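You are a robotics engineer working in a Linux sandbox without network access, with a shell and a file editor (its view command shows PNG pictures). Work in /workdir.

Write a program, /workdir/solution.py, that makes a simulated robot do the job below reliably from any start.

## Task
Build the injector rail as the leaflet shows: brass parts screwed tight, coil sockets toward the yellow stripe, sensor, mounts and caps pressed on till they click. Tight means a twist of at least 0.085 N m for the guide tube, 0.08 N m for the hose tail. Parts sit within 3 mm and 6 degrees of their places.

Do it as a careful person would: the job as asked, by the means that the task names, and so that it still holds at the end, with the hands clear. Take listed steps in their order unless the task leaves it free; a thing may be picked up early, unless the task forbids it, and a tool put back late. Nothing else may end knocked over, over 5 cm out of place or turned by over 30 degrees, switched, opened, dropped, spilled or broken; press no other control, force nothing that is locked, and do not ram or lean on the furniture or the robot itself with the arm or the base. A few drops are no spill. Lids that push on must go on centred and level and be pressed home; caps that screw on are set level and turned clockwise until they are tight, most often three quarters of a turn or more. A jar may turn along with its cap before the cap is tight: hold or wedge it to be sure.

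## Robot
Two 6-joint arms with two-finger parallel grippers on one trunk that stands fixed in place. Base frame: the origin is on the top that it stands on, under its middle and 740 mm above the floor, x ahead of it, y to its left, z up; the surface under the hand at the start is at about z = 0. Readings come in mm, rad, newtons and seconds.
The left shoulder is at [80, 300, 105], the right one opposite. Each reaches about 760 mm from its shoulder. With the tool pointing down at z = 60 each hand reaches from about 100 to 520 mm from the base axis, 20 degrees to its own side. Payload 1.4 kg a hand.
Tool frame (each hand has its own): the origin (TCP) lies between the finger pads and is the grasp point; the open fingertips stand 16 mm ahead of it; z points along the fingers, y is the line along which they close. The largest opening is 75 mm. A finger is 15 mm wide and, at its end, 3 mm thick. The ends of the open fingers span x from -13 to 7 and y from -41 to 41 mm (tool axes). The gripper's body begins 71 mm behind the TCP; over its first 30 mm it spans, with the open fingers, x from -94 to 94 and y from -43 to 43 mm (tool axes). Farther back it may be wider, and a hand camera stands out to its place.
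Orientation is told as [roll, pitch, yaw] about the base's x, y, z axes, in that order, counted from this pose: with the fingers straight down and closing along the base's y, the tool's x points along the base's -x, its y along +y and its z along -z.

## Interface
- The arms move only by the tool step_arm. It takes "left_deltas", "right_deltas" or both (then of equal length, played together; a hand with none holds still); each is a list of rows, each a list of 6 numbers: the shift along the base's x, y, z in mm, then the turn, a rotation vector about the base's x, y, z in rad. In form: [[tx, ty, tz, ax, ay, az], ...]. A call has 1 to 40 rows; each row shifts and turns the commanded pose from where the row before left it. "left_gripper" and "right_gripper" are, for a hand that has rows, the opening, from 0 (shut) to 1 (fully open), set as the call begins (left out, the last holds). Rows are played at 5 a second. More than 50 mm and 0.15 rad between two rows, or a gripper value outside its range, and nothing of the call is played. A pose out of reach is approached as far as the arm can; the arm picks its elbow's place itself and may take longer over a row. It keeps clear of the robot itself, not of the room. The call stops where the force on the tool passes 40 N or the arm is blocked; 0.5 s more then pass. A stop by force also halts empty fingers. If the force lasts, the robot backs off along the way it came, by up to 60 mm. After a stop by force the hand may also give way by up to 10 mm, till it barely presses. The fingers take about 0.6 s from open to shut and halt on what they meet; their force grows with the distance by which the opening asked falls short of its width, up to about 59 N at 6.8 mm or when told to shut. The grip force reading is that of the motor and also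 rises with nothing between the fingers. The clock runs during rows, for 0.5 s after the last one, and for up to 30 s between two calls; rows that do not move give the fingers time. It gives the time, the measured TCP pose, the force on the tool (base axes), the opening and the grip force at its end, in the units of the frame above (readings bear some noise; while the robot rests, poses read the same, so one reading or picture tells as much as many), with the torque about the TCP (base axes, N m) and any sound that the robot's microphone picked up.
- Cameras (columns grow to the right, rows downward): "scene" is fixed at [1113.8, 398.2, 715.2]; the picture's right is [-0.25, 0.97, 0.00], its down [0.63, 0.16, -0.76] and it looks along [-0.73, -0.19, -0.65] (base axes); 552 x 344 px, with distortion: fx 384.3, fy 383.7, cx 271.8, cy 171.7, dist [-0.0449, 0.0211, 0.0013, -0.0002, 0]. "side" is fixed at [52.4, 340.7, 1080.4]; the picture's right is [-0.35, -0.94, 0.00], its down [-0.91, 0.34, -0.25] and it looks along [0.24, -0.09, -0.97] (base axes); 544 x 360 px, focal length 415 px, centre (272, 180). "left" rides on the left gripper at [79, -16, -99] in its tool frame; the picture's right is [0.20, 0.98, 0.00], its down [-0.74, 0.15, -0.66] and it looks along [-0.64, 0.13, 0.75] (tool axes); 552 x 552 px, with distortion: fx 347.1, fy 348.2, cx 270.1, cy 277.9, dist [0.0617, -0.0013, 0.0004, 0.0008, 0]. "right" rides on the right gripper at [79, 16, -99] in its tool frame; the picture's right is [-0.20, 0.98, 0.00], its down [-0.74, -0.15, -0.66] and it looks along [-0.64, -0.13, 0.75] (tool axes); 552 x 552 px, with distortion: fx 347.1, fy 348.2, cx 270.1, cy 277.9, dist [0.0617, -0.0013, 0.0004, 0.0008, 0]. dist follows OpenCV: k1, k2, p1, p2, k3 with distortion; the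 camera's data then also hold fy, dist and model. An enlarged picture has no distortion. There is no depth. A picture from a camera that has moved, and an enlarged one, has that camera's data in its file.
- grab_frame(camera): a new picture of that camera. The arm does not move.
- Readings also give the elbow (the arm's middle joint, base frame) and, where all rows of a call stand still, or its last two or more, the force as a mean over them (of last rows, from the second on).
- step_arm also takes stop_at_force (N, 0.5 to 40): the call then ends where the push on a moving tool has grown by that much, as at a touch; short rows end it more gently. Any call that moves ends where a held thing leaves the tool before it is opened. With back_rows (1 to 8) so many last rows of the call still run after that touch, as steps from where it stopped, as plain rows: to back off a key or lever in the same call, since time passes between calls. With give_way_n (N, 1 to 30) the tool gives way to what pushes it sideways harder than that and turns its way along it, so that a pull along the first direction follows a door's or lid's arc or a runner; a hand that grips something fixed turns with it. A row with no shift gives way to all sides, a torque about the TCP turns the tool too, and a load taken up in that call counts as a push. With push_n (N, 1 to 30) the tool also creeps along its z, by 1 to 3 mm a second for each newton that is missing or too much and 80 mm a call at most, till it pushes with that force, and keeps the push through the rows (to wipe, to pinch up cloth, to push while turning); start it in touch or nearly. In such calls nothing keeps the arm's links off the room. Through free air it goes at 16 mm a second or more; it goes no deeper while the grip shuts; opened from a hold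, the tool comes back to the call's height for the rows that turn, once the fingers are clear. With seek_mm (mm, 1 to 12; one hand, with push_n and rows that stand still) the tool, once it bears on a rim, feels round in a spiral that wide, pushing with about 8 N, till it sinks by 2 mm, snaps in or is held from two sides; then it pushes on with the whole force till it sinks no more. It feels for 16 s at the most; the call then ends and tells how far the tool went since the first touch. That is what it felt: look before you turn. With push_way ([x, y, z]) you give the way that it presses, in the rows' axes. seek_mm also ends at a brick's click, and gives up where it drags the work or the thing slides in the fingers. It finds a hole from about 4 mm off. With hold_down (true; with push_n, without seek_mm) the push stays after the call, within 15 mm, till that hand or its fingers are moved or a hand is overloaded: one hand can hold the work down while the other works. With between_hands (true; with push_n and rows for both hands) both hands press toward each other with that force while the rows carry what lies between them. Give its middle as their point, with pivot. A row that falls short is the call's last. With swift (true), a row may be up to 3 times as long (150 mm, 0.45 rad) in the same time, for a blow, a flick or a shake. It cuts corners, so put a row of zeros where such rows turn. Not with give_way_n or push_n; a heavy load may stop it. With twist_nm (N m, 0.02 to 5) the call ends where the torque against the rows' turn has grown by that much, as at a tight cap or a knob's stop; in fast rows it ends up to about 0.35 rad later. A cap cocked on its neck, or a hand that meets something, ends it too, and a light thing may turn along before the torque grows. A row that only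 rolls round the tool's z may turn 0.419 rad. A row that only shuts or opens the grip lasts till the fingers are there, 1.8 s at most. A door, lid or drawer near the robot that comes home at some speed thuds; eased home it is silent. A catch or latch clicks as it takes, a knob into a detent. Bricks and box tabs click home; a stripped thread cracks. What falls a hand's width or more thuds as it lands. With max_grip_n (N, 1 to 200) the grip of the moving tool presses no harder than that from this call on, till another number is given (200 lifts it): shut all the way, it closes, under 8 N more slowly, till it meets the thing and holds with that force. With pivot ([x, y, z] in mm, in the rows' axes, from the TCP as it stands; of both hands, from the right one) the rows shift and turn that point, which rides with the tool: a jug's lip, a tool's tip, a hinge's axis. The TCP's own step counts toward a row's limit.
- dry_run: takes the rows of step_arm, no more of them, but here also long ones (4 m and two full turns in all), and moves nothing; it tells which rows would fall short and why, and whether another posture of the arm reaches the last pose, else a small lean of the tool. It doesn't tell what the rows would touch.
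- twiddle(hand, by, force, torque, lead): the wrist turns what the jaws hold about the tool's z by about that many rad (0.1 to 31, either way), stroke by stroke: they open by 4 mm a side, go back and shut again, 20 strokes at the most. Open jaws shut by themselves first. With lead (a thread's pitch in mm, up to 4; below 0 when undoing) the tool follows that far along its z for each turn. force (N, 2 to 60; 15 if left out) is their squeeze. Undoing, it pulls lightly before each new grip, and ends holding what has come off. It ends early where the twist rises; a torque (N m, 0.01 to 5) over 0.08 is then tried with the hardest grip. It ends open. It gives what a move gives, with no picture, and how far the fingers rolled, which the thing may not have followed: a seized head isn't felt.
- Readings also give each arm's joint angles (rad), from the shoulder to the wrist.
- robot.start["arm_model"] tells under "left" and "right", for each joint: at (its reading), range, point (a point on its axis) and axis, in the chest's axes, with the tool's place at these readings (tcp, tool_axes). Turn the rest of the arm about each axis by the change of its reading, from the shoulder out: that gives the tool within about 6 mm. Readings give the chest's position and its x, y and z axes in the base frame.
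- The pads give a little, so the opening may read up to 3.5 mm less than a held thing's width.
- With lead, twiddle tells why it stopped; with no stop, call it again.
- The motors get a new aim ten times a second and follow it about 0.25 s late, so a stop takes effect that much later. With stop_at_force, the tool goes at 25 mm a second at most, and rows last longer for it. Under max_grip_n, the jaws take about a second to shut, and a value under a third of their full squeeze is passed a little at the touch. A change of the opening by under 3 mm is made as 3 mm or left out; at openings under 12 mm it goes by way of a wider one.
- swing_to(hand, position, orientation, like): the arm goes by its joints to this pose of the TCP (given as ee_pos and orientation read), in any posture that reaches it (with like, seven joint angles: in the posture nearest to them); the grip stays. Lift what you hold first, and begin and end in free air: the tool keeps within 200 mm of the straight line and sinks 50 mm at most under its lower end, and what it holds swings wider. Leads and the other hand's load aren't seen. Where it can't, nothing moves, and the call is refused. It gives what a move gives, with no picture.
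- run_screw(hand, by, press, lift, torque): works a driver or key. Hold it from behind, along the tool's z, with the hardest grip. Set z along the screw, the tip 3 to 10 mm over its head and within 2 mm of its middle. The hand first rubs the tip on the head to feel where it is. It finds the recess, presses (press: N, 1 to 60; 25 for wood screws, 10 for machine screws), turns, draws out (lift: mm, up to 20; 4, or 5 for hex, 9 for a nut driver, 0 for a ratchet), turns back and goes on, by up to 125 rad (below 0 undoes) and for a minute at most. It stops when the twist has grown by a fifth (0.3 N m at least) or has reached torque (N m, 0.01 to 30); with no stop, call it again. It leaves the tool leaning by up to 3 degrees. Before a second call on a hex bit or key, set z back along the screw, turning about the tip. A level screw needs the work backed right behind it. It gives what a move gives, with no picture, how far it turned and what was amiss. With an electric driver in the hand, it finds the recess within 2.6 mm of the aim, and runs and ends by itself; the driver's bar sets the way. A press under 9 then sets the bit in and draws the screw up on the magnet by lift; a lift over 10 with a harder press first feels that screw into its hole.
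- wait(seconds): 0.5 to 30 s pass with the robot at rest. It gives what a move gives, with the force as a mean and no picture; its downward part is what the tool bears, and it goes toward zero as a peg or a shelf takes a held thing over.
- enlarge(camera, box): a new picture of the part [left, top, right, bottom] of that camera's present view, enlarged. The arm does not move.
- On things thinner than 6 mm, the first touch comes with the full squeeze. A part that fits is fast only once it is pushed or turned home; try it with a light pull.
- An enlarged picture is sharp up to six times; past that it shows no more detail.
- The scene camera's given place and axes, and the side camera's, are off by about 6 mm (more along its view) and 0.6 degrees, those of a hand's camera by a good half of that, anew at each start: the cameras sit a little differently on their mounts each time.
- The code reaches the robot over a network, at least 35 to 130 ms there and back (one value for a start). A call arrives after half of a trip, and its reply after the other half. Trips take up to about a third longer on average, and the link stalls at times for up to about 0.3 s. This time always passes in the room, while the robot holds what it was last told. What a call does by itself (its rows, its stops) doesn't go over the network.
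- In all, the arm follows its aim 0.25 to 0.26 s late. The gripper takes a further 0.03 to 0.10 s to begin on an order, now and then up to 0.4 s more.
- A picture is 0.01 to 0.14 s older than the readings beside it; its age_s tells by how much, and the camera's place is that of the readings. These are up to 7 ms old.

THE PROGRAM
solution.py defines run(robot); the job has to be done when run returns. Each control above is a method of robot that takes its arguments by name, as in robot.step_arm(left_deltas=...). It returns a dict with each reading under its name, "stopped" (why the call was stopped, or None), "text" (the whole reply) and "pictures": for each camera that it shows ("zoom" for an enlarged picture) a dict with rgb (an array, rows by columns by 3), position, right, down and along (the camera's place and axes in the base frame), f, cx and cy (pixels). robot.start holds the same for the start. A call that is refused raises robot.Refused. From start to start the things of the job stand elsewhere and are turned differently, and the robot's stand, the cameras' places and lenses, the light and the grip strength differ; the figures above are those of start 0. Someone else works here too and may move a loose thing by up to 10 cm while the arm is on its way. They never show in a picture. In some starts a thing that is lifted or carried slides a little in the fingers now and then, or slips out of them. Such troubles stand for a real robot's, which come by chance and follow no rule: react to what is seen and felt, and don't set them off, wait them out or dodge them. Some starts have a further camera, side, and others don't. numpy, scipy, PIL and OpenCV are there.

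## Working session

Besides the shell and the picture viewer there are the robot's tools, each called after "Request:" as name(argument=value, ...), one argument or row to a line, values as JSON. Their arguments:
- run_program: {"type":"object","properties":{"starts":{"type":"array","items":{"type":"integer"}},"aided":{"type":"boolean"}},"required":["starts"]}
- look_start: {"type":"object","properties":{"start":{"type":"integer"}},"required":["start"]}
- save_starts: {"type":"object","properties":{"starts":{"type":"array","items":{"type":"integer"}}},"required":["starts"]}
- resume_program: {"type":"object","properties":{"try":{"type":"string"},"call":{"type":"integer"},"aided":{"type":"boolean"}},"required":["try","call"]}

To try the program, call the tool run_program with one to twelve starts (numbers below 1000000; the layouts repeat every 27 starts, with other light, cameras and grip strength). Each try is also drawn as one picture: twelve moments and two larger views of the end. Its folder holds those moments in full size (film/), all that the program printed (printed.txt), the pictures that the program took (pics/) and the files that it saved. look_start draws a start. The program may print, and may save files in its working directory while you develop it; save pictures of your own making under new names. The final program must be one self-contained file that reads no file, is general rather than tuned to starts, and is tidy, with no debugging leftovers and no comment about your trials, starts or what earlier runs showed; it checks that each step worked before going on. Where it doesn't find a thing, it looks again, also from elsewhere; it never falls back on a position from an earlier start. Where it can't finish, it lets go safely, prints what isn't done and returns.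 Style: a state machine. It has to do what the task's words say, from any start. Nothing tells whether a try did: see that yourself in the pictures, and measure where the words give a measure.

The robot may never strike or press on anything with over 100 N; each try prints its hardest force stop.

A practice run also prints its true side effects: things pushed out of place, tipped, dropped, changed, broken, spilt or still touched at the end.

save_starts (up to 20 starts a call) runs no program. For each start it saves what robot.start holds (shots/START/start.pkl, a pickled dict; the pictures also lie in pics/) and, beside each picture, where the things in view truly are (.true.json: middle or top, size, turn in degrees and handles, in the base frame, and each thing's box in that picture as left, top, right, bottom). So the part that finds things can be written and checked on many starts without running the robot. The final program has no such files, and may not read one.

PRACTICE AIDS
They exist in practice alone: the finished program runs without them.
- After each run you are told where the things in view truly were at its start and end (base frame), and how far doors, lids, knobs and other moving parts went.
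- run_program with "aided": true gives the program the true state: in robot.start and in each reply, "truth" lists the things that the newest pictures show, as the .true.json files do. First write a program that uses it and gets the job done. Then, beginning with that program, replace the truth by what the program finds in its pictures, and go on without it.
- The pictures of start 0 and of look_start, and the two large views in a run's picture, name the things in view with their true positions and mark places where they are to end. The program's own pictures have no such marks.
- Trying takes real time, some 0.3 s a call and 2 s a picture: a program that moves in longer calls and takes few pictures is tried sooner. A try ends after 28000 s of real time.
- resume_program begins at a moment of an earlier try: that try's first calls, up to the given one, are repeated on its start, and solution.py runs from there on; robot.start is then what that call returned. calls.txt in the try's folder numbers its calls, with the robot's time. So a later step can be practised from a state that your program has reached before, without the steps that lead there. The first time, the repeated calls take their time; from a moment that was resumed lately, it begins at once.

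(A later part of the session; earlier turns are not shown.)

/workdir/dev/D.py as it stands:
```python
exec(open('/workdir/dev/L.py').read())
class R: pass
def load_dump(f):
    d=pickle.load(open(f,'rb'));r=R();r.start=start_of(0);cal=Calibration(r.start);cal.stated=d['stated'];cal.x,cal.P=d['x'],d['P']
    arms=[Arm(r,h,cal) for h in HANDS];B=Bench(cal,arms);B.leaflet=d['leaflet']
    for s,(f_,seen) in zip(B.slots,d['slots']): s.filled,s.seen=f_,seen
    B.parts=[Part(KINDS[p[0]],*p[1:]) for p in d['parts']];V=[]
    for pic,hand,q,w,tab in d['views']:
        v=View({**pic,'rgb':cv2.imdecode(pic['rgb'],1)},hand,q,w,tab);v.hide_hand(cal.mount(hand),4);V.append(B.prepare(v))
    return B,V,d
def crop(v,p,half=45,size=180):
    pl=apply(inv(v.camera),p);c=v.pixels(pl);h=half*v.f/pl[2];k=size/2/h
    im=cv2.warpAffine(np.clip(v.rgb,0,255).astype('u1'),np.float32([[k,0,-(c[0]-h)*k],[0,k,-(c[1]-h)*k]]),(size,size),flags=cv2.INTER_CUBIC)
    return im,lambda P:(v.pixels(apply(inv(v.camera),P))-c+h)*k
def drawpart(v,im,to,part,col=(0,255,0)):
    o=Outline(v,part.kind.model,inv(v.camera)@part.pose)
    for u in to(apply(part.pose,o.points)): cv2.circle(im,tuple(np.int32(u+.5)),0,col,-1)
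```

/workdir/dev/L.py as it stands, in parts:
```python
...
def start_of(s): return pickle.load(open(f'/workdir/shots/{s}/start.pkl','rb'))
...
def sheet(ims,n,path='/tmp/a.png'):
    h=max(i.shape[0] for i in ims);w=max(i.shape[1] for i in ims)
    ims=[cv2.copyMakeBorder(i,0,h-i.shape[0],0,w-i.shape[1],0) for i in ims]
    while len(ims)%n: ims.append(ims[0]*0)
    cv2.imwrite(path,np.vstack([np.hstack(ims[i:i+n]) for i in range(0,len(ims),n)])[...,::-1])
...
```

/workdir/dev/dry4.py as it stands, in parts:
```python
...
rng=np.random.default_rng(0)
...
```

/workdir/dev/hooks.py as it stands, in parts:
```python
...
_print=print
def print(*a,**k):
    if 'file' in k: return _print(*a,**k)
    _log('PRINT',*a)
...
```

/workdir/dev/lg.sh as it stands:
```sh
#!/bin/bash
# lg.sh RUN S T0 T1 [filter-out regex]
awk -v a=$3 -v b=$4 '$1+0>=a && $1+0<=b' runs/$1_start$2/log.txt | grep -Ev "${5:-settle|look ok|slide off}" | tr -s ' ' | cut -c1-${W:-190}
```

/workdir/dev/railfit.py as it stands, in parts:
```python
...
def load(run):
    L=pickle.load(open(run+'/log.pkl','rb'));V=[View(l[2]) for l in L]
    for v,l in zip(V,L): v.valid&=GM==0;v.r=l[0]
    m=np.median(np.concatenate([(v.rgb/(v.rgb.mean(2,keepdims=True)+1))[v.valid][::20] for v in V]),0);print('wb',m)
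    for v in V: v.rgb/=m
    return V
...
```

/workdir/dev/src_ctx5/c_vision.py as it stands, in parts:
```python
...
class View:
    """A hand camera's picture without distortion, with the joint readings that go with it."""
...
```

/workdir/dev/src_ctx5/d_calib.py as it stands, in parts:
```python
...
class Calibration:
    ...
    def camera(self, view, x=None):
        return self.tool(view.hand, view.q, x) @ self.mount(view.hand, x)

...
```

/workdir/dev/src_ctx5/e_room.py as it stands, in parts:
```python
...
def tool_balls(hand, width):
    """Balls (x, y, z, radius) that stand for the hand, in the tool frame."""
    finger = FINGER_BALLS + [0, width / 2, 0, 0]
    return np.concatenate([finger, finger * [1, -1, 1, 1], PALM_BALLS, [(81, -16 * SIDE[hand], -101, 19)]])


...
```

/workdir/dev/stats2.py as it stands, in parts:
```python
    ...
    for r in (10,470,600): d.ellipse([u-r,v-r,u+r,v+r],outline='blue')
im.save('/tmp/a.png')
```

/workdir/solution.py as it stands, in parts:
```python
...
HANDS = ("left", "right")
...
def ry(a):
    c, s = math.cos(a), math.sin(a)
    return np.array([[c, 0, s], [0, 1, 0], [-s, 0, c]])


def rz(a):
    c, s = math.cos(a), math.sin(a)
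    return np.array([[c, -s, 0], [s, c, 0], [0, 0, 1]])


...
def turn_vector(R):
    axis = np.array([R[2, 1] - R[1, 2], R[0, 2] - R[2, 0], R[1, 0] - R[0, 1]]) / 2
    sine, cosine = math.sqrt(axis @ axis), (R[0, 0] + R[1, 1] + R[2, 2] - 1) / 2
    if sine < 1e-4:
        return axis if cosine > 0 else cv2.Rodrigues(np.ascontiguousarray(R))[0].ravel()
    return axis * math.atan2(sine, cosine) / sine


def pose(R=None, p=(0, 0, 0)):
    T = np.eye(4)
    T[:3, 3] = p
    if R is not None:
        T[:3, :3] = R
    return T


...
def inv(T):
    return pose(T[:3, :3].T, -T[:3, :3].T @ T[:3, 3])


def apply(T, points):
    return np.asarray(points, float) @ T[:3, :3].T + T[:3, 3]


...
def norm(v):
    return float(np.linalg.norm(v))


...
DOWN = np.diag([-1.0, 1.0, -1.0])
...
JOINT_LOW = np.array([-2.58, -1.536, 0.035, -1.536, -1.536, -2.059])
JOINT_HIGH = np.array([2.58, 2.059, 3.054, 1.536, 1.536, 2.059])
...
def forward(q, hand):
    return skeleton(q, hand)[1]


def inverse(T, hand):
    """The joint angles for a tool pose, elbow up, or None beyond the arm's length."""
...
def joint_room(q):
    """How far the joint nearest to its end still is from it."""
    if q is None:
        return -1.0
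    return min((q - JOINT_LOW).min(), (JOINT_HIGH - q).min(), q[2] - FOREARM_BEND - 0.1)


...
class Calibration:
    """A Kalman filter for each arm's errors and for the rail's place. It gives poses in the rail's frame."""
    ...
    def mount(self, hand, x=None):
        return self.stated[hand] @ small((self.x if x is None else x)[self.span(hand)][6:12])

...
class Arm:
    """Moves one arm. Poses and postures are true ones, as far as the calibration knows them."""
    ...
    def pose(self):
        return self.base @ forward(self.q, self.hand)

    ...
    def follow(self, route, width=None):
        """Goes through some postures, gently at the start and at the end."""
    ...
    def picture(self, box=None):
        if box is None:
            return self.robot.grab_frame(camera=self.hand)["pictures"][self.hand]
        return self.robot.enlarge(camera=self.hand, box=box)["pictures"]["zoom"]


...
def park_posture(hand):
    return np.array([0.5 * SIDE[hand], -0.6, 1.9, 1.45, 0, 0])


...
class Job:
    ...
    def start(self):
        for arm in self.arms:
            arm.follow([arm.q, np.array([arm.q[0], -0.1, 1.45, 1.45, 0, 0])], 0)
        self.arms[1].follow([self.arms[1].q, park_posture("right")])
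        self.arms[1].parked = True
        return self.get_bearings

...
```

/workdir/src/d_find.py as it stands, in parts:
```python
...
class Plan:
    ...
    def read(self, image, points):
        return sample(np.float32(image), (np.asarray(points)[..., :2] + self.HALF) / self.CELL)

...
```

```bash
cd /workdir && F='look ok|parts|GET_B'; dev/lg.sh 019 0 655 702 "$F"; echo; dev/lg.sh 019 0 1300 1316 "$F"; echo; dev/lg.sh 019 11 795 815 "$F"; echo;  dev/lg.sh 019 14 600 616 "$F"; echo; dev/lg.sh 019 14 1400 1415 "$F"
```

```text
 655.2 settle 0.6
 659.2 #341 step_arm {'twist_nm': 0.1} F [ 2.9 -0.9 0.4] M [ 1. -1. -14.] w 16.0 tcp [321.2 111.2 84.5] | stopped in row 6 (left hand): the torque grew by the amount asked; the commanded pos
 661.7 stroke 0.53 of 0.90 stopped in row 6 (left hand): the torque grew by the amount asked; the commanded pose is now the measured one [-0.3 0.3 -0.9]
 661.7 seated guide tube p[ 0.2 -0.2 -0.6] ax[ 0.1 0.2 57.3] yaw 38.5 sup 0.86 len 61
 661.7 settle 1.0
 667.6 stroke 0.49 of 0.52 None [-0.5 0.4 -0.3]
 667.6 seated guide tube p[ 0.3 -0.2 -0.7] ax[-0. -0.1 57.3] yaw 29.7 sup 0.88 len 65 plunger z[38.0, 64.0] yaw177.0 tilt0
 669.6 settle 2.0
 669.6 CHECK #350 guide tube -21
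 669.6 seated guide tube p[ 0.1 -0.1 -0.6] ax[ 0. -0.1 57.3] yaw 29.9 sup 0.94 len 64 plunger z[38.0, 64.0] yaw177.0 tilt0 guide tube z[38.0, 86.0] yaw-94.0 tilt0
 669.6 FIND #351 guide tube 21
 674.1 look no rail
 674.1 PLAN #353 
 674.1 plan guide tube lying [317.7 341.6 10.3] score 0.81 left cost 34.6 tilt 68 open 47 -> ('upright', array([-60., 300., 24.]))
 674.1 PICK #353 
 678.2 loose guide tube lying sup 0.93 d[ 7.1 12.6 3.5] z3.5 dyaw -3
 678.2 PRINT Trouble: a pose is out of reach
 678.2 RECOVER #355 
 679.6 FIND #356 guide tube 21
 682.5 look no rail
 682.5 PLAN #358 
 682.5 plan guide tube lying [325.7 350.1 10.3] score 0.85 left cost 46.4 tilt -62 open 58 -> ('upright', array([-60., 300., 24.]))
 682.5 PICK #358 
 690.0 loose guide tube lying sup 0.75 d[-1.8 -4. 3.5] z3.5 dyaw -5
 691.0 slide off [ 2.2 -0.6 10.3]
 692.1 slide off [-1.7 0.1 -4.9]
 692.9 settle 4.0
 697.3 settle 1.5
 700.0 slide off [-0.4 3.9 5. ]
 700.0 PRINT Trouble: the guide tube is not in the fingers
 700.0 RECOVER #369 

1300.2 #657 step_arm {'push_n': 11} F [ 2.4 -2.8 9.6] M [12. 2. 1.] w 0.0 tcp [273.1 26. 69.8] | 
1301.6 #658 step_arm {'push_n': 17} F [ 2.7 -1.8 15.2] M [19. 7. 4.] w 0.0 tcp [273.1 25.9 68.4] | heard: snap
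1303.4 settle 2.9
1303.4 CHECK #659 mount -104
1303.4 seated mount p[-0.3 -0.1 0. ] ax[-1.5 -0.1 57.3] yaw 0.8 sup 0.86 len 51
1303.4 FIND #660 mount 104
1306.1 look no rail
1306.1 PLAN #662 
1306.1 plan mount lying [ 92.5 -272.9 10. ] score 0.93 left cost 19.8 tilt -46 open 38 -> ('upright', array([-100. , 340. , 12.5]))
1306.1 PICK #662 
1315.0 loose mount lying sup 0.94 d[7.2 1. 1.9] z1.9 dyaw -1
1315.0 PRINT Trouble: a pose is out of reach
1315.0 RECOVER #664 

 796.9 settle 2.2
 796.9 CHECK #403 guide tube 21
 796.9 seated guide tube p[ 0.2 -0.1 -0.3] ax[-0.4 0.1 57.3] yaw 11.7 sup 0.95 len 65
 796.9 FIND #404 guide tube 63
 800.5 look no rail
 800.5 PLAN #406 
 800.5 plan guide tube lying [300.6 308.9 10.3] score 0.90 left cost 15.7 tilt -53 open 35 -> ('upright', array([-40., 240., 24.]))
 800.5 PICK #406 
 807.1 loose guide tube lying sup 0.73 d[12.7 1.7 0.9] z0.9 dyaw 3
 809.2 settle 2.3
 812.4 settle 0.9
 813.4 PRINT Trouble: a pose is out of reach
 813.4 RECOVER #414 
 814.4 settle 3.5
 814.4 PRINT Trouble: no clear way for the arm

 600.4 settle 0.9
 605.7 stroke 0.48 of 0.52 None [-0.4 0.5 -0.1]
 605.7 seated guide tube p[ 0.5 0. -1.3] ax[ 0.4 0.1 57.3] yaw 58.1 sup 0.87 len 51 plunger z[38.0, 64.0] yaw-103.0 tilt0 guide tube z[38.0, 86.0] yaw-124.0 tilt0
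 607.5 settle 2.5
 607.5 CHECK #328 guide tube -21
 607.5 seated guide tube p[ 0.3 0. -0.5] ax[-0. 0.4 57.3] yaw -0.8 sup 0.95 len 64 plunger z[38.0, 64.0] yaw-103.0 tilt0 guide tube z[38.0, 86.0] yaw-124.0 tilt0
 607.5 FIND #329 guide tube 21
 611.5 look no rail
 611.5 PLAN #331 
 611.5 plan guide tube lying [138.8 377.8 10.3] score 0.81 left cost 19.3 tilt -53 open 35 -> ('upright', array([-80., 240., 24.]))
 611.5 PICK #331 
 615.7 loose guide tube lying sup 0.83 d[3.1 0.5 0.7] z0.7 dyaw 5
 615.7 PRINT Trouble: a pose is out of reach
 615.7 RECOVER #333 

1414.0 #759 step_arm {} F [19. 0.8 -6.3] M [-11. 4. 10.] w 31.0 tcp [ 60.1 -348.2 407.8] | right hand out of reach, approached as far as the arm can: row 30 (row 30: the arm would meet the r
1414.0 PRINT Trouble: row 1 steps farther than a row can; nothing moved
1414.0 RECOVER #759 
```

```bash
cd /workdir && F='look ok|parts|GET_B'; W=420 dev/lg.sh 019 14 1387 1414.05 "$F" | head -12; echo; dev/lg.sh 019 14 1215 1300 "$F|settle" | head -24;  echo; dev/lg.sh 019 14 175 197 "$F"; grep -m1 parts runs/019_start14/log.txt | grep -o 'sen[^ ]*'; ls runs/019_start0/shot_*_6[789]* runs/019_start0/shot_*_70*
```

```text
1387.7 FIND #754 sensor -104
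1387.7 SEARCH #754 
1387.7 PRINT Trouble: too many attempts at the sensor
1387.7 RECOVER #754 
1396.2 FIND #755 hose tail 104
1399.4 PLAN #757 
1399.4 plan hose tail lying [ 73.2 -235.8 9.8] score 0.75 right cost 15.5 tilt -60 open 31 -> ('upright', array([-140., -400., 20.]))
1399.4 PICK #757 
1414.0 #759 step_arm {} F [19. 0.8 -6.3] M [-11. 4. 10.] w 31.0 tcp [ 60.1 -348.2 407.8] | right hand out of reach, approached as far as the arm can: row 30 (row 30: the arm would meet the robot's body; short by 16.0 mm and 0.122 rad) the right forearm leant on something, up to 19 N
1414.0 PRINT Trouble: row 1 steps farther than a row can; nothing moved
1414.0 RECOVER #759 

1226.5 FIND #667 sensor -104
1226.5 SEARCH #667 
1263.3 #680 step_arm {} F [-0.6 1. -2.9] M [ 3. -2. -9.] w 0.0 tcp [ 114.3 -443.3 407.1] | right hand out of reach, approached as far as the arm can: row 19 (row 19: the arm can't take that 
1282.9 FIND #696 sensor -104
1282.9 SEARCH #696 

 176.5 held ['0.75', '0.74'] w10.6 was p[-1.6 0.6 30.6] ax[ -0.7 0.3 -57.3] now p[-1.8 0.7 30.8] ax[ -1. 0.3 -57.3]
 178.3 settle 0.9
 178.3 foot [-0.1 0. 9.1] ax [ 0.1 -0. ]
 178.3 INSERT #119 
 180.3 #120 step_arm {'push_n': 3} F [ 2.6 -0.2 4.9] M [-1. 2. 0.] w 10.6 tcp [331.1 386.8 68.8] | 
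 180.3 foot [ 0.7 0.1 -1.3] ax [-0.2 -0.2]
 180.3 LET_GO #120 
 184.5 settle 1.4
 184.5 CHECK #123 plunger 63
 184.5 seated plunger p[0.3 0.2 3. ] ax[ 1.7 1.1 57.3] yaw -0.0 sup 0.60 len 22
 184.5 FIND #124 guide tube -63
 187.5 look no rail
 187.5 PLAN #126 
 187.5 plan guide tube lying [-180.6 102.3 10.3] score 0.73 left cost 20.8 tilt -97 open 35 -> ('lying', array([-140. , 180. , 10.3]))
 187.5 PICK #126 
 191.6 loose guide tube lying sup 0.97 d[ 1.3 0.2 -1.1] z-1.1 dyaw -8
 192.8 settle 2.7
 194.2 #130 step_arm {} F [ 0.1 -0.3 0.5] M [-3. 1. 4.] w 35.4 tcp [136.6 445.4 31.1] | left hand out of reach, approached as far as the arm can: row 4 (row 4: the arm would meet the robot's
 194.2 slide off [-1.3 0.8 10. ]
 195.1 #131 step_arm {} F [-0.1 0.8 0.3] M [ 0. -2. 2.] w 35.4 tcp [136.6 445.4 31.1] | left hand out of reach, approached as far as the arm can: row 1 (row 1: the arm would meet the robot's
 195.1 slide off [-1.3 0.8 10. ]
 195.9 #132 step_arm {} F [-1.8 1. 0. ] M [-2. -2. 0.] w 35.4 tcp [136.6 445.4 31.1] | left hand out of reach, approached as far as the arm can: row 1 (row 1: the arm would meet the robot's 
 195.9 slide off [-1.3 0.8 10. ]
 196.7 #133 step_arm {} F [0.4 0.4 0.7] M [-4. 2. 3.] w 35.4 tcp [136.6 445.4 31.1] | left hand out of reach, approached as far as the arm can: row 1 (row 1: the arm would meet the robot's b
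 196.7 slide off [-1.3 0.8 10. ]
 196.7 settle 10.2
 196.7 PRINT Trouble: the hand didn't get to the guide tube
 196.7 RECOVER #133 
sen/l(62,-312)62
runs/019_start0/shot_000_69_inspect.jpg
runs/019_start0/shot_056_674_inspect.jpg
runs/019_start0/shot_057_678_loose.jpg
runs/019_start0/shot_058_682_inspect.jpg
runs/019_start0/shot_059_690_loose.jpg
runs/019_start0/shot_060_705_inspect.jpg
```

```bash
cd /workdir && F='look ok|parts|GET_B|look no'; dev/lg.sh 019 1 875 898 "$F"; echo; dev/lg.sh 019 8 850 872 "$F"; echo; dev/lg.sh 019 7 1200 1275 "$F"; echo; dev/lg.sh 019 5 1535 1557 "$F"; echo; dev/lg.sh 019 6 1240 1260 "$F"; echo; dev/lg.sh 019 0 1425 1484 "$F|settle"
```

```text
 879.1 stroke 0.48 of 0.52 None [-0.2 -0.9 -0.7]
 879.1 seated guide tube p[-0.2 -0.1 -0.4] ax[ 2.2 -0.7 57.3] yaw 28.8 sup 0.63 len 56 plunger z[38.0, 64.0] yaw-142.0 tilt0 guide tube z[38.0, 86.0] yaw-156.0 tilt0
 880.9 settle 1.7
 880.9 CHECK #445 guide tube 21
 880.9 seated guide tube p[ 0.2 0. -0.5] ax[-0.2 -0.1 57.3] yaw 31.2 sup 0.82 len 62 plunger z[38.0, 64.0] yaw-142.0 tilt0 guide tube z[38.0, 86.0] yaw-156.0 tilt0
 880.9 FIND #446 guide tube 63
 885.4 PLAN #448 
 885.4 plan guide tube lying [ 64.1 -18.3 10.3] score 0.88 left cost 59.3 tilt -70 open 58 -> ('lying', array([-140. , 140. , 10.3]))
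 885.4 PICK #448 
 890.1 loose guide tube lying sup 0.71 d[ 0. 0.9 -1.1] z-1.1 dyaw -1
 891.4 settle 2.1
 894.4 settle 1.0
 897.0 slide off [-1.2 0.6 -5.6]
 897.0 PRINT Trouble: the guide tube is not in the fingers
 897.0 RECOVER #456 

 859.9 PLAN #432 
 859.9 plan guide tube lying [70.6 -5.8 10.3] score 0.84 left cost 51.7 tilt -56 open 51 -> ('upright', array([-140., -120., 24.]))
 859.9 PICK #432 
 865.1 loose guide tube lying sup 0.92 d[ 0.1 0.5 -1.3] z-1.3 dyaw -4
 866.0 settle 1.9
 868.8 settle 1.2
 871.3 slide off [-2.5 0.1 -4. ]
 871.3 PRINT Trouble: the guide tube is not in the fingers
 871.3 RECOVER #440 

1200.3 settle 1.1
1200.3 CHECK #659 mount 104
1200.3 seated mount p[-0.2 0.1 2.9] ax[-0.4 0.1 57.3] yaw 1.8 sup 0.92 len 47
1200.3 PRESS #660 
1201.9 settle 2.4
1203.3 slide off [-0.5 -0.1 4.9]
1204.1 settle 1.9
1205.5 #664 step_arm {'push_n': 5} F [0.5 0.3 4.2] M [ 9. -3. 4.] w 0.0 tcp [320.4 259.7 68. ] | 
1206.9 #665 step_arm {'push_n': 11} F [ 1.2 0. 10.1] M [7. 6. 0.] w 0.0 tcp [320.4 259.8 67.4] | 
1208.3 #666 step_arm {'push_n': 17} F [ 0.9 0.5 14.8] M [ 9. 16. 1.] w 0.0 tcp [318.9 259.1 66.4] | 
1209.7 #667 step_arm {'push_n': 23} F [-0.5 0.4 21. ] M [13. 24. 1.] w 0.0 tcp [319.9 259.4 65.2] | heard: snap
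1211.7 settle 2.8
1211.7 CHECK #668 mount 104
1211.7 seated mount p[-0.3 0. 0.2] ax[-0.6 0.1 57.3] yaw -2.5 sup 0.91 len 47
1211.7 FIND #669 sensor -104
1215.1 PLAN #671 
1215.1 plan sensor lying [-247.1 -170.1 9. ] score 0.80 left cost 36.6 tilt -52 open 52 -> slot
1215.1 PICK #671 
1221.2 loose sensor lying sup 0.83 d[-2. -0.6 1.3] z1.3 dyaw -3
1222.2 settle 1.1
1223.0 #675 step_arm {} F [-0.1 -0.2 0.2] M [ 5. -2. 4.] w 52.1 tcp [80.7 3.6 57.1] | left hand out of reach, approached as far as the arm can: row 1 (row 1: the arm would meet the robot's b
1223.0 slide off [ 1.2 -0.5 25.9]
1223.8 #676 step_arm {} F [-3.9 3.6 -1.4] M [ 0. -2. 7.] w 52.1 tcp [80.5 4.2 55.6] | left hand out of reach, approached as far as the arm can: row 1 (row 1: the arm would meet the robot's b
1223.8 slide off [ 0.9 0.1 24.4]
1224.6 #677 step_arm {} F [-0.1 1.3 2.1] M [ 4. -2. 1.] w 52.1 tcp [80.1 4.3 55.5] | left hand out of reach, approached as far as the arm can: row 1 (row 1: the arm would meet the robot's bo
1224.6 slide off [ 0.5 0.1 24.3]
1225.4 #678 step_arm {} F [ 0.2 -0.3 0.7] M [5. 1. 2.] w 52.1 tcp [80.1 4.3 55.5] | left hand out of reach, approached as far as the arm can: row 1 (row 1: the arm would meet the robot's bod
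1225.4 slide off [ 0.5 0.1 24.3]
1225.4 settle 24.2
1225.4 PRINT Trouble: the hand didn't get to the sensor
1225.4 RECOVER #678 
1228.0 slide off [ 0.5 1. -4.3]
1228.0 settle 4.4
1228.0 FIND #680 sensor -104
1232.5 PLAN #682 
1232.5 plan sensor lying [-250.2 -167.8 9. ] score 0.66 left cost 48.2 tilt 75 open 59 -> ('lying', array([-80., 260., 9.]))
1232.5 PICK #682 
1244.9 loose sensor lying sup 0.81 d[ 3.7 1. -1. ] z-1.0 dyaw -2
1246.9 settle 1.5
1250.9 settle 2.3
1253.5 slide off [-2.9 1.2 -3.9]
1253.5 PRINT Trouble: the sensor is not in the fingers
1253.5 RECOVER #693 
1256.1 settle 3.9
1256.1 FIND #695 sensor -104
1259.0 PLAN #697 
1259.0 plan sensor lying [-258.1 -182. 9. ] score 0.48 left cost 37.2 tilt -42 open 59 -> slot
1259.0 PICK #697 
1267.5 loose sensor lying sup 0.82 d[-5.7 0.8 1.4] z1.4 dyaw -8
1268.7 #700 step_arm {} F [ 0.3 1.6 -0.1] M [ 0. -1. 6.] w 58.5 tcp [69.4 -9.8 62.4] | left hand out of reach, approached as far as the arm can: row 2 (row 2: the arm would meet the robot's 
1268.7 slide off [4. 1.4 3.3]
1269.5 #701 step_arm {} F [ 0. 1.4 -0.6] M [0. 2. 4.] w 58.5 tcp [69.4 -9.8 62.4] | left hand out of reach, approached as far as the arm can: row 1 (row 1: the arm would meet the robot's bod
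1269.5 slide off [4. 1.4 3.3]
1270.5 #702 step_arm {} F [-1.7 1.7 -0.6] M [1. 1. 4.] w 58.5 tcp [69.3 -9.8 62.3] | left hand out of reach, approached as far as the arm can: row 2 (row 2: the arm would meet the robot's bo
1270.5 slide off [3.9 1.4 3.3]
1270.5 settle 5.3
1271.3 #703 step_arm {} F [-0.5 1.9 -0.5] M [0. 0. 2.] w 58.5 tcp [69.3 -9.8 62.3] | left hand out of reach, approached as far as the arm can: row 1 (row 1: the arm would meet the robot's bo
1271.3 slide off [ 3.9 1.4 31.3]
1272.1 #704 step_arm {} F [-1.2 2.9 -1.2] M [-3. 2. 1.] w 58.5 tcp [69.3 -9.8 62.3] | left hand out of reach, approached as far as the arm can: row 1 (row 1: the arm would meet the robot's b
1272.1 slide off [ 3.9 1.4 31.3]
1272.8 #705 step_arm {} F [ 0. 2.1 -0.4] M [2. 1. 4.] w 58.5 tcp [69.3 -9.8 62.3] | left hand out of reach, approached as far as the arm can: row 1 (row 1: the arm would meet the robot's bod
1272.8 slide off [ 3.9 1.4 31.3]
1273.7 #706 step_arm {} F [-1. 2.7 0. ] M [-1. -2. 2.] w 58.5 tcp [69.3 -9.8 62.3] | left hand out of reach, approached as far as the arm can: row 1 (row 1: the arm would meet the robot's bo
1273.7 slide off [ 3.9 1.4 31.3]
1273.7 settle 31.6
1273.7 PRINT Trouble: the hand didn't get to the sensor
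1273.7 RECOVER #706 

1540.4 PLAN #876 
1540.4 plan coil upright [184.2 373.1 13.4] score 0.73 None
1540.4 plan coil upright [184.2 373.1 13.4] score 0.73 left daring cost 18.6 tilt 48 ODD open 53 -> ('upright', array([-120. , 200. , 13.4]))
1540.4 PICK #876 
1550.2 loose coil upright sup 0.80 d[ 4.7 -1.6 0.9] z0.9 dyaw -3
1551.4 slide off [-0.6 1.8 6.6]
1552.5 settle 1.2
1555.6 slide off [ 0.4 -0.8 -4.9]
1556.4 slide off [-0.8 -0.3 -5.9]
1556.4 settle 6.0
1556.4 PRINT Trouble: the hand didn't get to the coil
1556.4 RECOVER #884 

1241.0 settle 1.8
1242.3 #726 step_arm {'push_n': 5} F [ 5.2 -3.3 6.2] M [ 7. 1. -3.] w 0.0 tcp [371.7 117.5 95.2] | 
1243.7 #727 step_arm {'push_n': 11} F [ 3.4 -2.3 8.9] M [ 5. -1. 1.] w 0.0 tcp [371.3 118. 94.5] | 
1245.0 #728 step_arm {'push_n': 17} F [ 4.1 -1.3 12.9] M [10. 15. 1.] w 0.0 tcp [371.9 117.9 93.3] | heard: snap
1246.8 slide off [ 0.5 0.4 -9.5]
1247.8 settle 3.6
1247.8 CHECK #730 sensor -104
1247.8 seated sensor p[-0.1 -0. -1.1] ax[-0.6 -0.4 57.3] yaw -0.7 sup 0.97 len 66
1247.8 FIND #731 hose tail 104
1250.1 PLAN #733 
1250.1 plan hose tail lying [147.8 -2.3 9.8] score 0.89 left cost 18.1 tilt -60 open 31 -> ('upright', array([ 20., 240., 20.]))
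1250.1 PICK #733 
1254.6 loose hose tail lying sup 0.86 d[-0.3 1. 0.2] z0.2 dyaw 4
1255.5 settle 1.7
1256.8 slide off [ 1.4 -0.3 6.2]
1257.6 slide off [1.6 0.5 6.5]
1258.3 slide off [2.6 1.1 5.7]
1259.1 slide off [2.9 1.5 5.8]
1259.1 settle 6.8
1259.1 PRINT Trouble: the hand didn't get to the hose tail
1259.1 RECOVER #740 

1426.4 CHECK #731 mount 104
1426.4 seated mount p[-0.3 0. 1.2] ax[-1.7 -0.1 57.3] yaw 3.5 sup 0.81 len 50
1426.4 PRESS #732 
1432.6 #737 step_arm {'push_n': 5} F [ 2.1 -1.2 7.3] M [ 5. -1. 1.] w 0.0 tcp [291. 242.4 67.9] | 
1434.0 #738 step_arm {'push_n': 11} F [ 0.9 0.1 10.3] M [ 2. 10. -3.] w 0.0 tcp [290.3 242.5 67.4] | 
1435.5 #739 step_arm {'push_n': 17} F [ 0.6 -0.5 15.1] M [ 3. 17. -1.] w 0.0 tcp [290.8 242.3 66.1] | heard: snap
1437.3 CHECK #740 mount 104
1437.3 seated mount p[-0.2 0. 0.2] ax[-1.2 -0.2 57.3] yaw -3.8 sup 0.81 len 51
1437.3 FIND #741 sensor -104
1440.7 PLAN #743 
1440.7 plan sensor lying [-118.3 -125.2 9. ] score 0.85 right cost 4.9 tilt -60 open 36 -> slot
1440.7 PICK #743 
1453.3 loose sensor lying sup 0.82 d[ 0.3 2.4 -1.4] z-1.4 dyaw -2
1458.9 slide off [-0.4 -0.8 -4.1]
1458.9 held ['0.85', '0.44'] w16.4 was p[-18.3 -0. 22.6] ax[ 49.6 0. -28.7] now p[-19.2 -0.2 21.4] ax[ 49.7 -0.1 -28.4]
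1458.9 AIM #751 
1458.9 amend cost 3.2 tilt -60 -> slot
1458.9 ALIGN #751 
1465.7 held ['0.55', '0.50'] w16.4 was p[-19.2 -0.2 21.4] ax[ 49.7 -0.1 -28.4] now p[-19.4 -0. 21.5] ax[ 49.9 -0.1 -28.2]
1471.1 foot [-0.3 -0.4 11.6] ax [ 0.2 -0.1]
1471.1 INSERT #760 
1473.1 #761 step_arm {'push_n': 3} F [-1.5 -0.4 1. ] M [-1. 5. 2.] w 16.4 tcp [335.9 18.9 83.3] | 
1475.2 #762 step_arm {'push_n': 3} F [-1.6 -1.5 4.7] M [-11. 1. 2.] w 16.4 tcp [335.1 19.3 81.7] | 
1477.2 #763 step_arm {'push_n': 3} F [-2.3 -1.5 4. ] M [ 0. 11. -2.] w 16.4 tcp [335. 19. 81.2] | 
1477.2 foot [-1.7 2.1 4.4] ax [ 1.2 -2.9]
1477.2 LET_GO #763 
1480.8 slide off [ 2.6 0.2 -14.8]
1482.1 slide off [ 0.8 -0.9 -4.1]
1482.9 CHECK #768 sensor -104
1482.9 seated sensor p[-0.1 0.1 0.4] ax[ 0.7 0. 57.3] yaw -5.5 sup 0.91 len 53
1482.9 PRESS #769 
1482.9 PRINT Trouble: no room over the sensor
1482.9 RECOVER #769 
```

```bash
cd /workdir && F='look ok|parts|GET_B|look no|settle|slide off'; for s in 1 8; do t=$(grep -m1 'too many attempts at the coil' runs/019_start$s/log.txt | awk '{print int($1)}'); dev/lg.sh 019 $s $((t-230)) $t "$F" | grep -v '#.*step_arm' | tail -14; grep parts runs/019_start$s/log.txt | sed -n '1p;$p' | grep -o 'coi[^ ]*' | tr '\n' ' '; echo; done; grep -n -m3 -A1 "^75[6-9]" runs/019_start14/calls.txt | cut -c1-300; ls runs/019_start1/shot_*_{88,89,90}?_* runs/019_start8/shot_*_{86,87}?_* runs/019_start6/shot_*_12[56]?_*
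```

```text
1883.9 ALIGN #1018 
1886.1 held ['0.04', '0.11'] w38.8 was p[-0.2 0. 30. ] ax[ -0.1 -0. -57.3] now None
1889.8 foot [ 0.1 0.3 39.1] ax [-0.1 0.1]
1889.8 INSERT #1026 
1917.7 foot [ 4.3 -0.9 39.2] ax [-0.2 0.1]
1917.7 ALIGN #1034 
1920.0 held ['0.06', '0.09'] w38.8 was p[-0.2 0. 30. ] ax[ -0.1 -0. -57.3] now None
1923.7 foot [-0. 0.3 39.5] ax [-0.1 0.1]
1923.7 INSERT #1042 
1951.6 foot [ 3.6 -1.5 41.9] ax [-0.5 -0.2]
1951.6 ALIGN #1050 
1953.8 held ['0.05', '0.10'] w38.8 was p[-0.2 0. 30. ] ax[ -0.1 -0. -57.3] now None
1959.2 foot [ 0.1 -0.2 38.5] ax [-0.3 0.1]
1959.2 INSERT #1060 
coi/u(4,253)74 coi/u(-112,22)70 coi/u(133,157)61 coi/u(62,33)51 
1862.6 ALIGN #1050 
1864.7 held ['0.06', '0.23'] w38.0 was p[ 0. -0. 26.] ax[ -0. 0. -57.3] now None
1869.8 foot [-0.5 -0.8 38. ] ax [ 0.2 -0.1]
1869.8 INSERT #1060 
1890.2 foot [ 4. 8.6 40.2] ax [-2. -0.8]
1890.2 ALIGN #1066 
1892.3 held ['0.06', '0.17'] w38.0 was p[ 0. -0. 26.] ax[ -0. 0. -57.3] now None
1894.8 foot [-0.2 -0.3 39.1] ax [0.2 0.1]
1894.8 INSERT #1073 
1910.5 foot [ 5.6 8.5 39.7] ax [-0.5 -1.8]
1910.5 ALIGN #1080 
1912.6 held ['0.07', '0.19'] w38.0 was p[ 0. -0. 26.] ax[ -0. 0. -57.3] now None
1915.1 foot [-0.1 -0.3 38.8] ax [0.1 0. ]
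1915.1 INSERT #1087 
coi/u(184,435)71 coi/u(187,301)68 coi/u(155,157)70 coi/u(-77,288)44 coi/u(183,431)71 coi/u(187,297)68 coi/u(155,155)61 coi/u(-76,289)57 
756:756 1399.4 s step_arm
757:757 1399.5 s grab_frame
758:758 1406.9 s step_arm
759-759 1414.0 s step_arm
runs/019_start1/shot_064_880_seated.jpg
runs/019_start1/shot_065_885_inspect.jpg
runs/019_start1/shot_066_890_loose.jpg
runs/019_start1/shot_067_902_inspect.jpg
runs/019_start1/shot_068_907_loose.jpg
runs/019_start6/shot_089_1250_inspect.jpg
runs/019_start6/shot_090_1254_loose.jpg
runs/019_start6/shot_091_1266_inspect.jpg
runs/019_start8/shot_060_865_loose.jpg
runs/019_start8/shot_061_876_inspect.jpg
```

```bash
cd /workdir && cat > dev/sh.py <<'E'
"""sh.py RUN_startS:T0-T1[:tag] ... -> /tmp/a.png contact sheet of the shots"""
import sys,glob,cv2,numpy as np
ims=[]
for a in sys.argv[1:]:
    p=a.split(':');run,s=p[0].split('_');t0,t1=map(int,p[1].split('-'))
    for f in sorted(glob.glob(f'/workdir/runs/{run}_start{s}/shot_*.jpg')):
        _,n,t,tag=f.split('/')[-1][:-4].split('_')
        if t0<=int(t)<=t1 and (len(p)<3 or tag in p[2]): im=cv2.imread(f);cv2.putText(im,s,(240,268),0,.5,(0,255,255),1);ims.append(im)
n=min(5,len(ims))
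while len(ims)%n: ims.append(ims[0]*0)
cv2.imwrite('/tmp/a.png',np.vstack([np.hstack(ims[i:i+n]) for i in range(0,len(ims),n)]));print(len(ims))
E
grep -B4 -m1 'w38' runs/019_start1/log.txt | cut -c1-150; grep -B12 -m1 'w38' runs/019_start8/log.txt | grep -E 'plan|loose|held' | cut -c1-150;  grep -B12 -m1 'w38' runs/019_start1/log.txt | grep -E 'plan|loose' | cut -c1-150
```

```text
1642.0   settle 3.5
1643.4   slide off [0.7 2.3 6. ]
1645.8   settle 2.4
1648.8   slide off [-1.  -0.7 -9.4]
1648.8   held ['0.05', '0.17'] w38.4 was p[ 0.4 -0.  30.2] ax[ -0.1   0.  -57.3] now None
1689.9   plan coil upright [156.8 158.9  13.4] score 0.61 left cost 11.4 tilt -0 open 48 -> ('upright', array([ 60. , 240. ,  13.4]))
1693.5   loose coil upright sup 0.50 d[-0.4  1.4 -1.3] z-1.3 dyaw 4
1698.7   held ['0.06', '0.10'] w38.8 was p[ 0.1  0.  29.7] ax[  0.1  -0.  -57.3] now None
1636.7   plan coil upright [66.  34.1 13.4] score 0.58 left cost 8.3 tilt -0 open 48 -> ('upright', array([-140. ,  100. ,   13.4]))
1640.8   loose coil upright sup 0.63 d[ 1.1 -1.5 -2. ] z-2.0 dyaw 8
```

```bash
cd /workdir && python3 dev/sh.py 019_1:1630-1650 019_8:1685-1700 019_1:885-908 019_8:865-877 019_0:690-706 019_6:1254-1255
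```

```text
20
```

View /tmp/a.png

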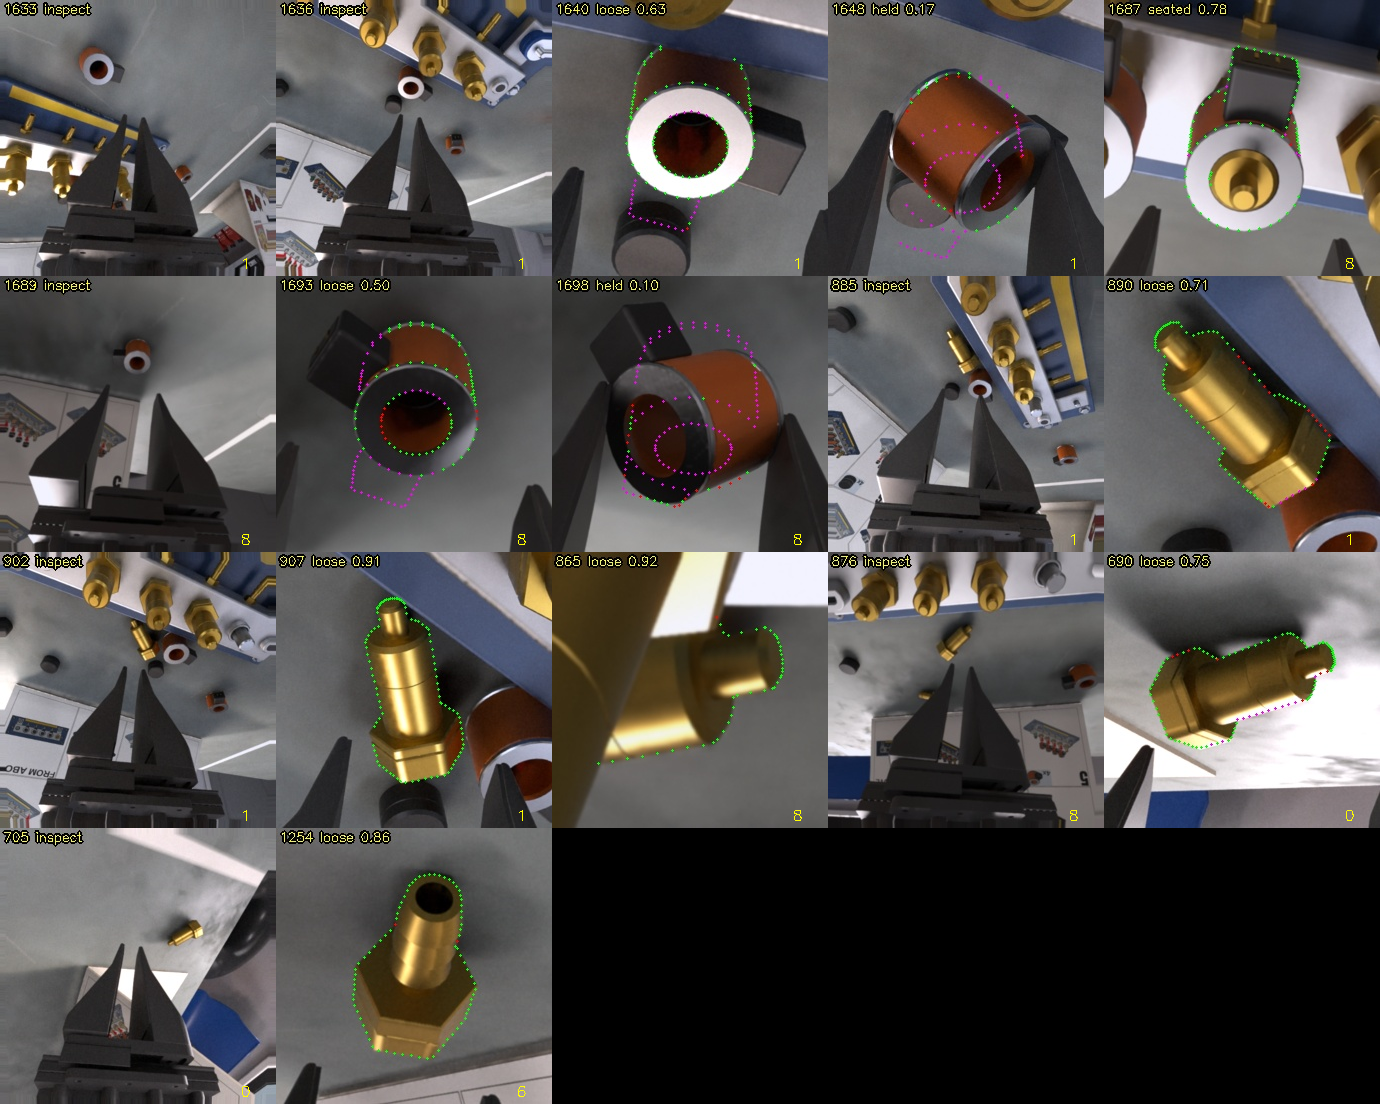

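```bash
cd /workdir && cat dev/dry4.py | head -40; cat > dev/x6.py <<'E'
def run(robot):
    cal=Calibration(robot.start);L,Rr=[Arm(robot,h,cal) for h in HANDS];out=[];rng=np.random.default_rng(int(robot.start['left_ee_pos'][0]*10))
    for a in (L,Rr): a.follow([a.q,np.array([a.q[0],-0.1,1.45,1.45,0,0])],30)
    # right camera looks along +y at the left hand
    best=None
    C=np.array([330.,180,330])
    for _ in range(40000):
        q=rng.uniform(JOINT_LOW+.1,JOINT_HIGH-.1)*[.4,1,1,1,1,1];T=forward(q,'right');M=T@cal.mount('right');p=apply(inv(M),C)
        if T[2,3]<200 or T[0,3]>420 or T[0,3]<200 or joint_room(q)<.1: continue
        c=norm(p-[0,-90,300])+norm(q-Rr.q)*15
        if best is None or c<best[0]: best=(c,q)
    Rr.follow([Rr.q,best[1]])
    for roll in (-2,-1.2,-.4,.4,1.2,2):
        q=inverse(pose(ry(-.3)@DOWN,C+[-10,0,-110]),'left');q[5]=roll
        L.follow([L.q,q]);p=Rr.picture();out.append((p,Rr.read_q,L.read_q,L.width))
    _pk.dump(out,open('hand.pkl','wb'));out=[]
    Rr.follow([Rr.q,np.array([0,-0.1,1.45,1.45,0,0]),park_posture('right')]);a=L
    a.follow([a.q,np.array([-1.0,0.1,1.7,1.3,0,0])]);q0=a.read_q
    while len(out)<150:
        ang=rng.uniform(-1.6,1.6);rad=rng.uniform(50,170)
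        R=rz(rng.uniform(-3.14,3.14))@ry(rng.uniform(-.9,.9))@rz(rng.uniform(-3.14,3.14))@DOWN
        q=inverse(pose(R,(rad*math.cos(ang),rad*math.sin(ang),rng.uniform(12,60))),'left')
        if joint_room(q)<.05: continue
        m=q.copy();m[0]+=.6
        Q=[q0+(m-q0)*s for s in np.linspace(0,1,12)]+[m+(q-m)*s**.8 for s in np.linspace(0,1,30)[1:]];TT=[forward(x,'left') for x in Q]
        rows=[[float(x) for x in (*(B[:3,3]-A[:3,3]),*turn_vector(B[:3,:3]@A[:3,:3].T))] for A,B in zip(TT,TT[1:])]
        try: r=robot.dry_run(left_deltas=rows);out.append((np.array(Q),r['text']))
        except robot.Refused as e: out.append((np.array(Q),'REF '+str(e)))
    _print(r)
    _pk.dump(out,open('dry.pkl','wb'))
E
cat src/*.py dev/hooks.py dev/x6.py > solution.py
```

```text
exec(open('dev/dry2.py').read().split("def dist")[0])
rows=pickle.load(open('dev/dryrows.pkl','rb'))
F+=[(a,b) for a,b in rows if b is not None];OK+=[a for a,b in rows if b is None]
Q=[a for a,b in F]+OK+[b for a,b in F];n=len(F);y=np.array([1]*(n+len(OK))+[-1]*n)
SK=[skeleton(q,'left') for q in Q];T=np.array([t for j,t in SK]);J=np.array([j for j,t in SK]);N=len(T);Q=np.array(Q)
def dist(x,det=False):
    S=x[12:].reshape(-1,4);P=np.einsum('nij,kj->nki',T[:,:3,:3],S[:,:3])+T[:,None,:3,3];t=lambda *p:np.tile(p,(N,1))
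    D=np.stack([seg(P,J[:,0],J[:,1])-x[2]-S[:,3],seg(P,t(60+x[3],300-x[4],x[5]),t(60+x[3],300+x[4],x[5]))-x[6]-S[:,3],
       seg(P,t(x[7],-x[8],x[9]),t(x[7],x[8],x[9]))-x[10]-S[:,3],seg(P,t(x[0],0,0),t(x[0],0,x[1]))-x[11]-S[:,3]],1)
    return D if det else D.min((1,2))
best=None
rng=np.random.default_rng(0)
x0=np.array([0,100,42,5,74,44,31,0,30,40,50,50,  0,16,-8,20, 0,-16,-8,20,  -35,0,-66,48, -54,0,-136,48, 81,-17,-118,20, -6,30,-66,23, -6,-30,-66,23, -78,36,-63,18,-78,-36,-63,18],float)
for it in range(6):
    x1=x0+rng.normal(0,3,len(x0));x1[[0,1,7,8,9,10,11]]+=rng.normal(0,25,7)
    w=np.full(len(x0),.3);w[[0,1,7,8,9,10,11]]=.02
    r=least_squares(lambda x:np.concatenate([np.maximum(.5-y*dist(x),0),(x-x0)*w]),x1,loss='soft_l1',max_nfev=80)
    if best is None or r.cost<best.cost: best=r
x=best.x;print(best.cost,x[:12]);print(x[12:].reshape(-1,4));d=dist(x);pickle.dump(x,open('/tmp/x.pkl','wb'))
print('fail',np.sort(d[y<0])[::-1][:25]);print('ok',np.sort(d[y>0])[:25])
D=dist(x,True)[y<0].reshape((y<0).sum(),-1);print(np.bincount(D.argmin(1),minlength=36).reshape(4,-1))
i=np.flatnonzero(y<0)[np.argsort(-d[y<0])[:14]]
for k in i: print('%.0f'%d[k],T[k,:3,3],T[k,:3,2]*100,Q[k]/DEG,J[k,2])
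```

Request:
run_program(
  starts=[7],
)

```text
start 7: the program ran to its end; ended at 51 s after 167 calls; force stops 0; side effects: none; picture: runs/020_start7/film.png
truly, at the start (base frame, mm): plunger middle [512.0, -155.0, 13.0], turned -26.0 degrees; injector coil middle [483.0, 362.0, 14.0], turned -97.0 degrees; plunger middle [447.0, 182.0, 13.0], turned 136.0 degrees; injector coil middle [400.0, 375.0, 14.0], turned 57.0 degrees; plunger middle [384.0, -154.0, 13.0], turned 131.0 degrees; injector coil middle [400.0, 599.0, 14.0], turned -63.0 degrees; plunger middle [142.0, -177.0, 13.0], turned -37.0 degrees; injector coil middle [377.0, 464.0, 14.0], turned -122.0 degrees; guide tube middle [132.0, 418.0, 10.0], turned -163.0 degrees; coil cap middle [504.0, 120.0, 8.0], turned 57.0 degrees; guide tube middle [275.0, 167.0, 10.0], turned 54.0 degrees; coil cap middle [244.0, 86.0, 8.0], turned 144.0 degrees; guide tube middle [445.0, 265.0, 10.0], turned -100.0 degrees; coil cap middle [401.0, -102.0, 8.0], turned -8.0 degrees; guide tube middle [558.0, 480.0, 10.0], turned 63.0 degrees; coil cap middle [204.0, 17.0, 8.0], turned -149.0 degrees
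truly, at the end (base frame, mm): plunger middle [512.0, -155.0, 13.0], turned -26.0 degrees; injector coil middle [483.0, 362.0, 14.0], turned -97.0 degrees; plunger middle [447.0, 182.0, 13.0], turned 136.0 degrees; injector coil middle [400.0, 375.0, 14.0], turned 57.0 degrees; plunger middle [384.0, -154.0, 13.0], turned 131.0 degrees; injector coil middle [400.0, 599.0, 14.0], turned -63.0 degrees; plunger middle [142.0, -177.0, 13.0], turned -37.0 degrees; injector coil middle [377.0, 464.0, 14.0], turned -122.0 degrees; guide tube middle [132.0, 418.0, 10.0], turned -163.0 degrees; coil cap middle [504.0, 120.0, 8.0], turned 57.0 degrees; guide tube middle [275.0, 167.0, 10.0], turned 54.0 degrees; coil cap middle [244.0, 86.0, 8.0], turned 144.0 degrees; guide tube middle [445.0, 265.0, 10.0], turned -100.0 degrees; coil cap middle [401.0, -102.0, 8.0], turned -8.0 degrees; guide tube middle [558.0, 480.0, 10.0], turned 63.0 degrees; coil cap middle [204.0, 17.0, 8.0], turned -149.0 degrees
{'stopped': None, 'text': "left hand would fall short: row 39, 40 (row 39: the arm would meet the robot's body; short by 4.0 mm and 0.017 rad; no clear posture reaches the last pose from here; it does with the tool turned by [-0.035, 0.262, 0.0] rad about the base axes)", 'left hand would fall short': "row 39, 40 (row 39: the arm would meet the robot's body; short by 4.0 mm and 0.017 rad; no clear posture reaches the last pose from here; it does with the tool turned by [-0.035, 0.262, 0.0] rad about the base axes)", 'pictures': {}}
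```

```bash
cd /workdir && cat > /tmp/t.py <<'E'
exec(open('/workdir/dev/D.py').read())
H=pickle.load(open('runs/020_start7/hand.pkl','rb'));cal=Calibration(start_of(7));ims=[]
for p,qr,ql,w in H:
    v=View(p,'right',qr,30,np.ones(3)*100);v.camera=cal.camera(v);T=forward(ql,'left')
    im,to=crop(v,apply(T,(0,0,-80)),150,460)
    B=tool_balls('left',w)
    for b in B[-10:]:
        c=apply(T,b[:3]);u=to(c);r=b[3]*230/150*norm(apply(T,(0,0,-80))-v.camera[:3,3])/norm(c-v.camera[:3,3])
        cv2.circle(im,tuple(np.int32(u)),int(r),(0,255,0),1)
    for u in to(apply(T,B[:-10,:3])): cv2.circle(im,tuple(np.int32(u)),1,(255,0,0),-1)
    ims.append(im)
sheet(ims,3)
E
python3 /tmp/t.py; head -20 dev/dry2.py
```

```text
import sys;sys.path.insert(0,'dev')
from L import *
import re
from scipy.optimize import least_squares
np.set_printoptions(precision=0,suppress=True,linewidth=200)
F=[];OK=[]
for s in (7,9,10,11):
    for Q,t in pickle.load(open(f'runs/016_start{s}/dry.pkl','rb')):
        m=re.search(r"row (\d+): the arm would meet",t)
        if m:
            k=int(m.group(1));first=int(re.search(r'row (\d+)',t).group(1))
            if k>10: F.append((Q[k-1],Q[k]))
        elif 'every row' in t: OK.append(Q[-1])
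        else: print(t[:100])
print(len(F),len(OK))
Q=[a for a,b in F]+OK+[b for a,b in F];n=len(F);y=np.array([1]*(n+len(OK))+[-1]*n)
SK=[skeleton(q,'left') for q in Q];T=np.array([t for j,t in SK]);J=np.array([j for j,t in SK])
def seg(P,a,b):
    d=b-a;s=np.clip(((P-a[:,None])*d[:,None]).sum(2)/(d*d).sum(1)[:,None],0,1);return np.linalg.norm(P-a[:,None]-s[...,None]*d[:,None],axis=2)
def dist(x,det=False):
```

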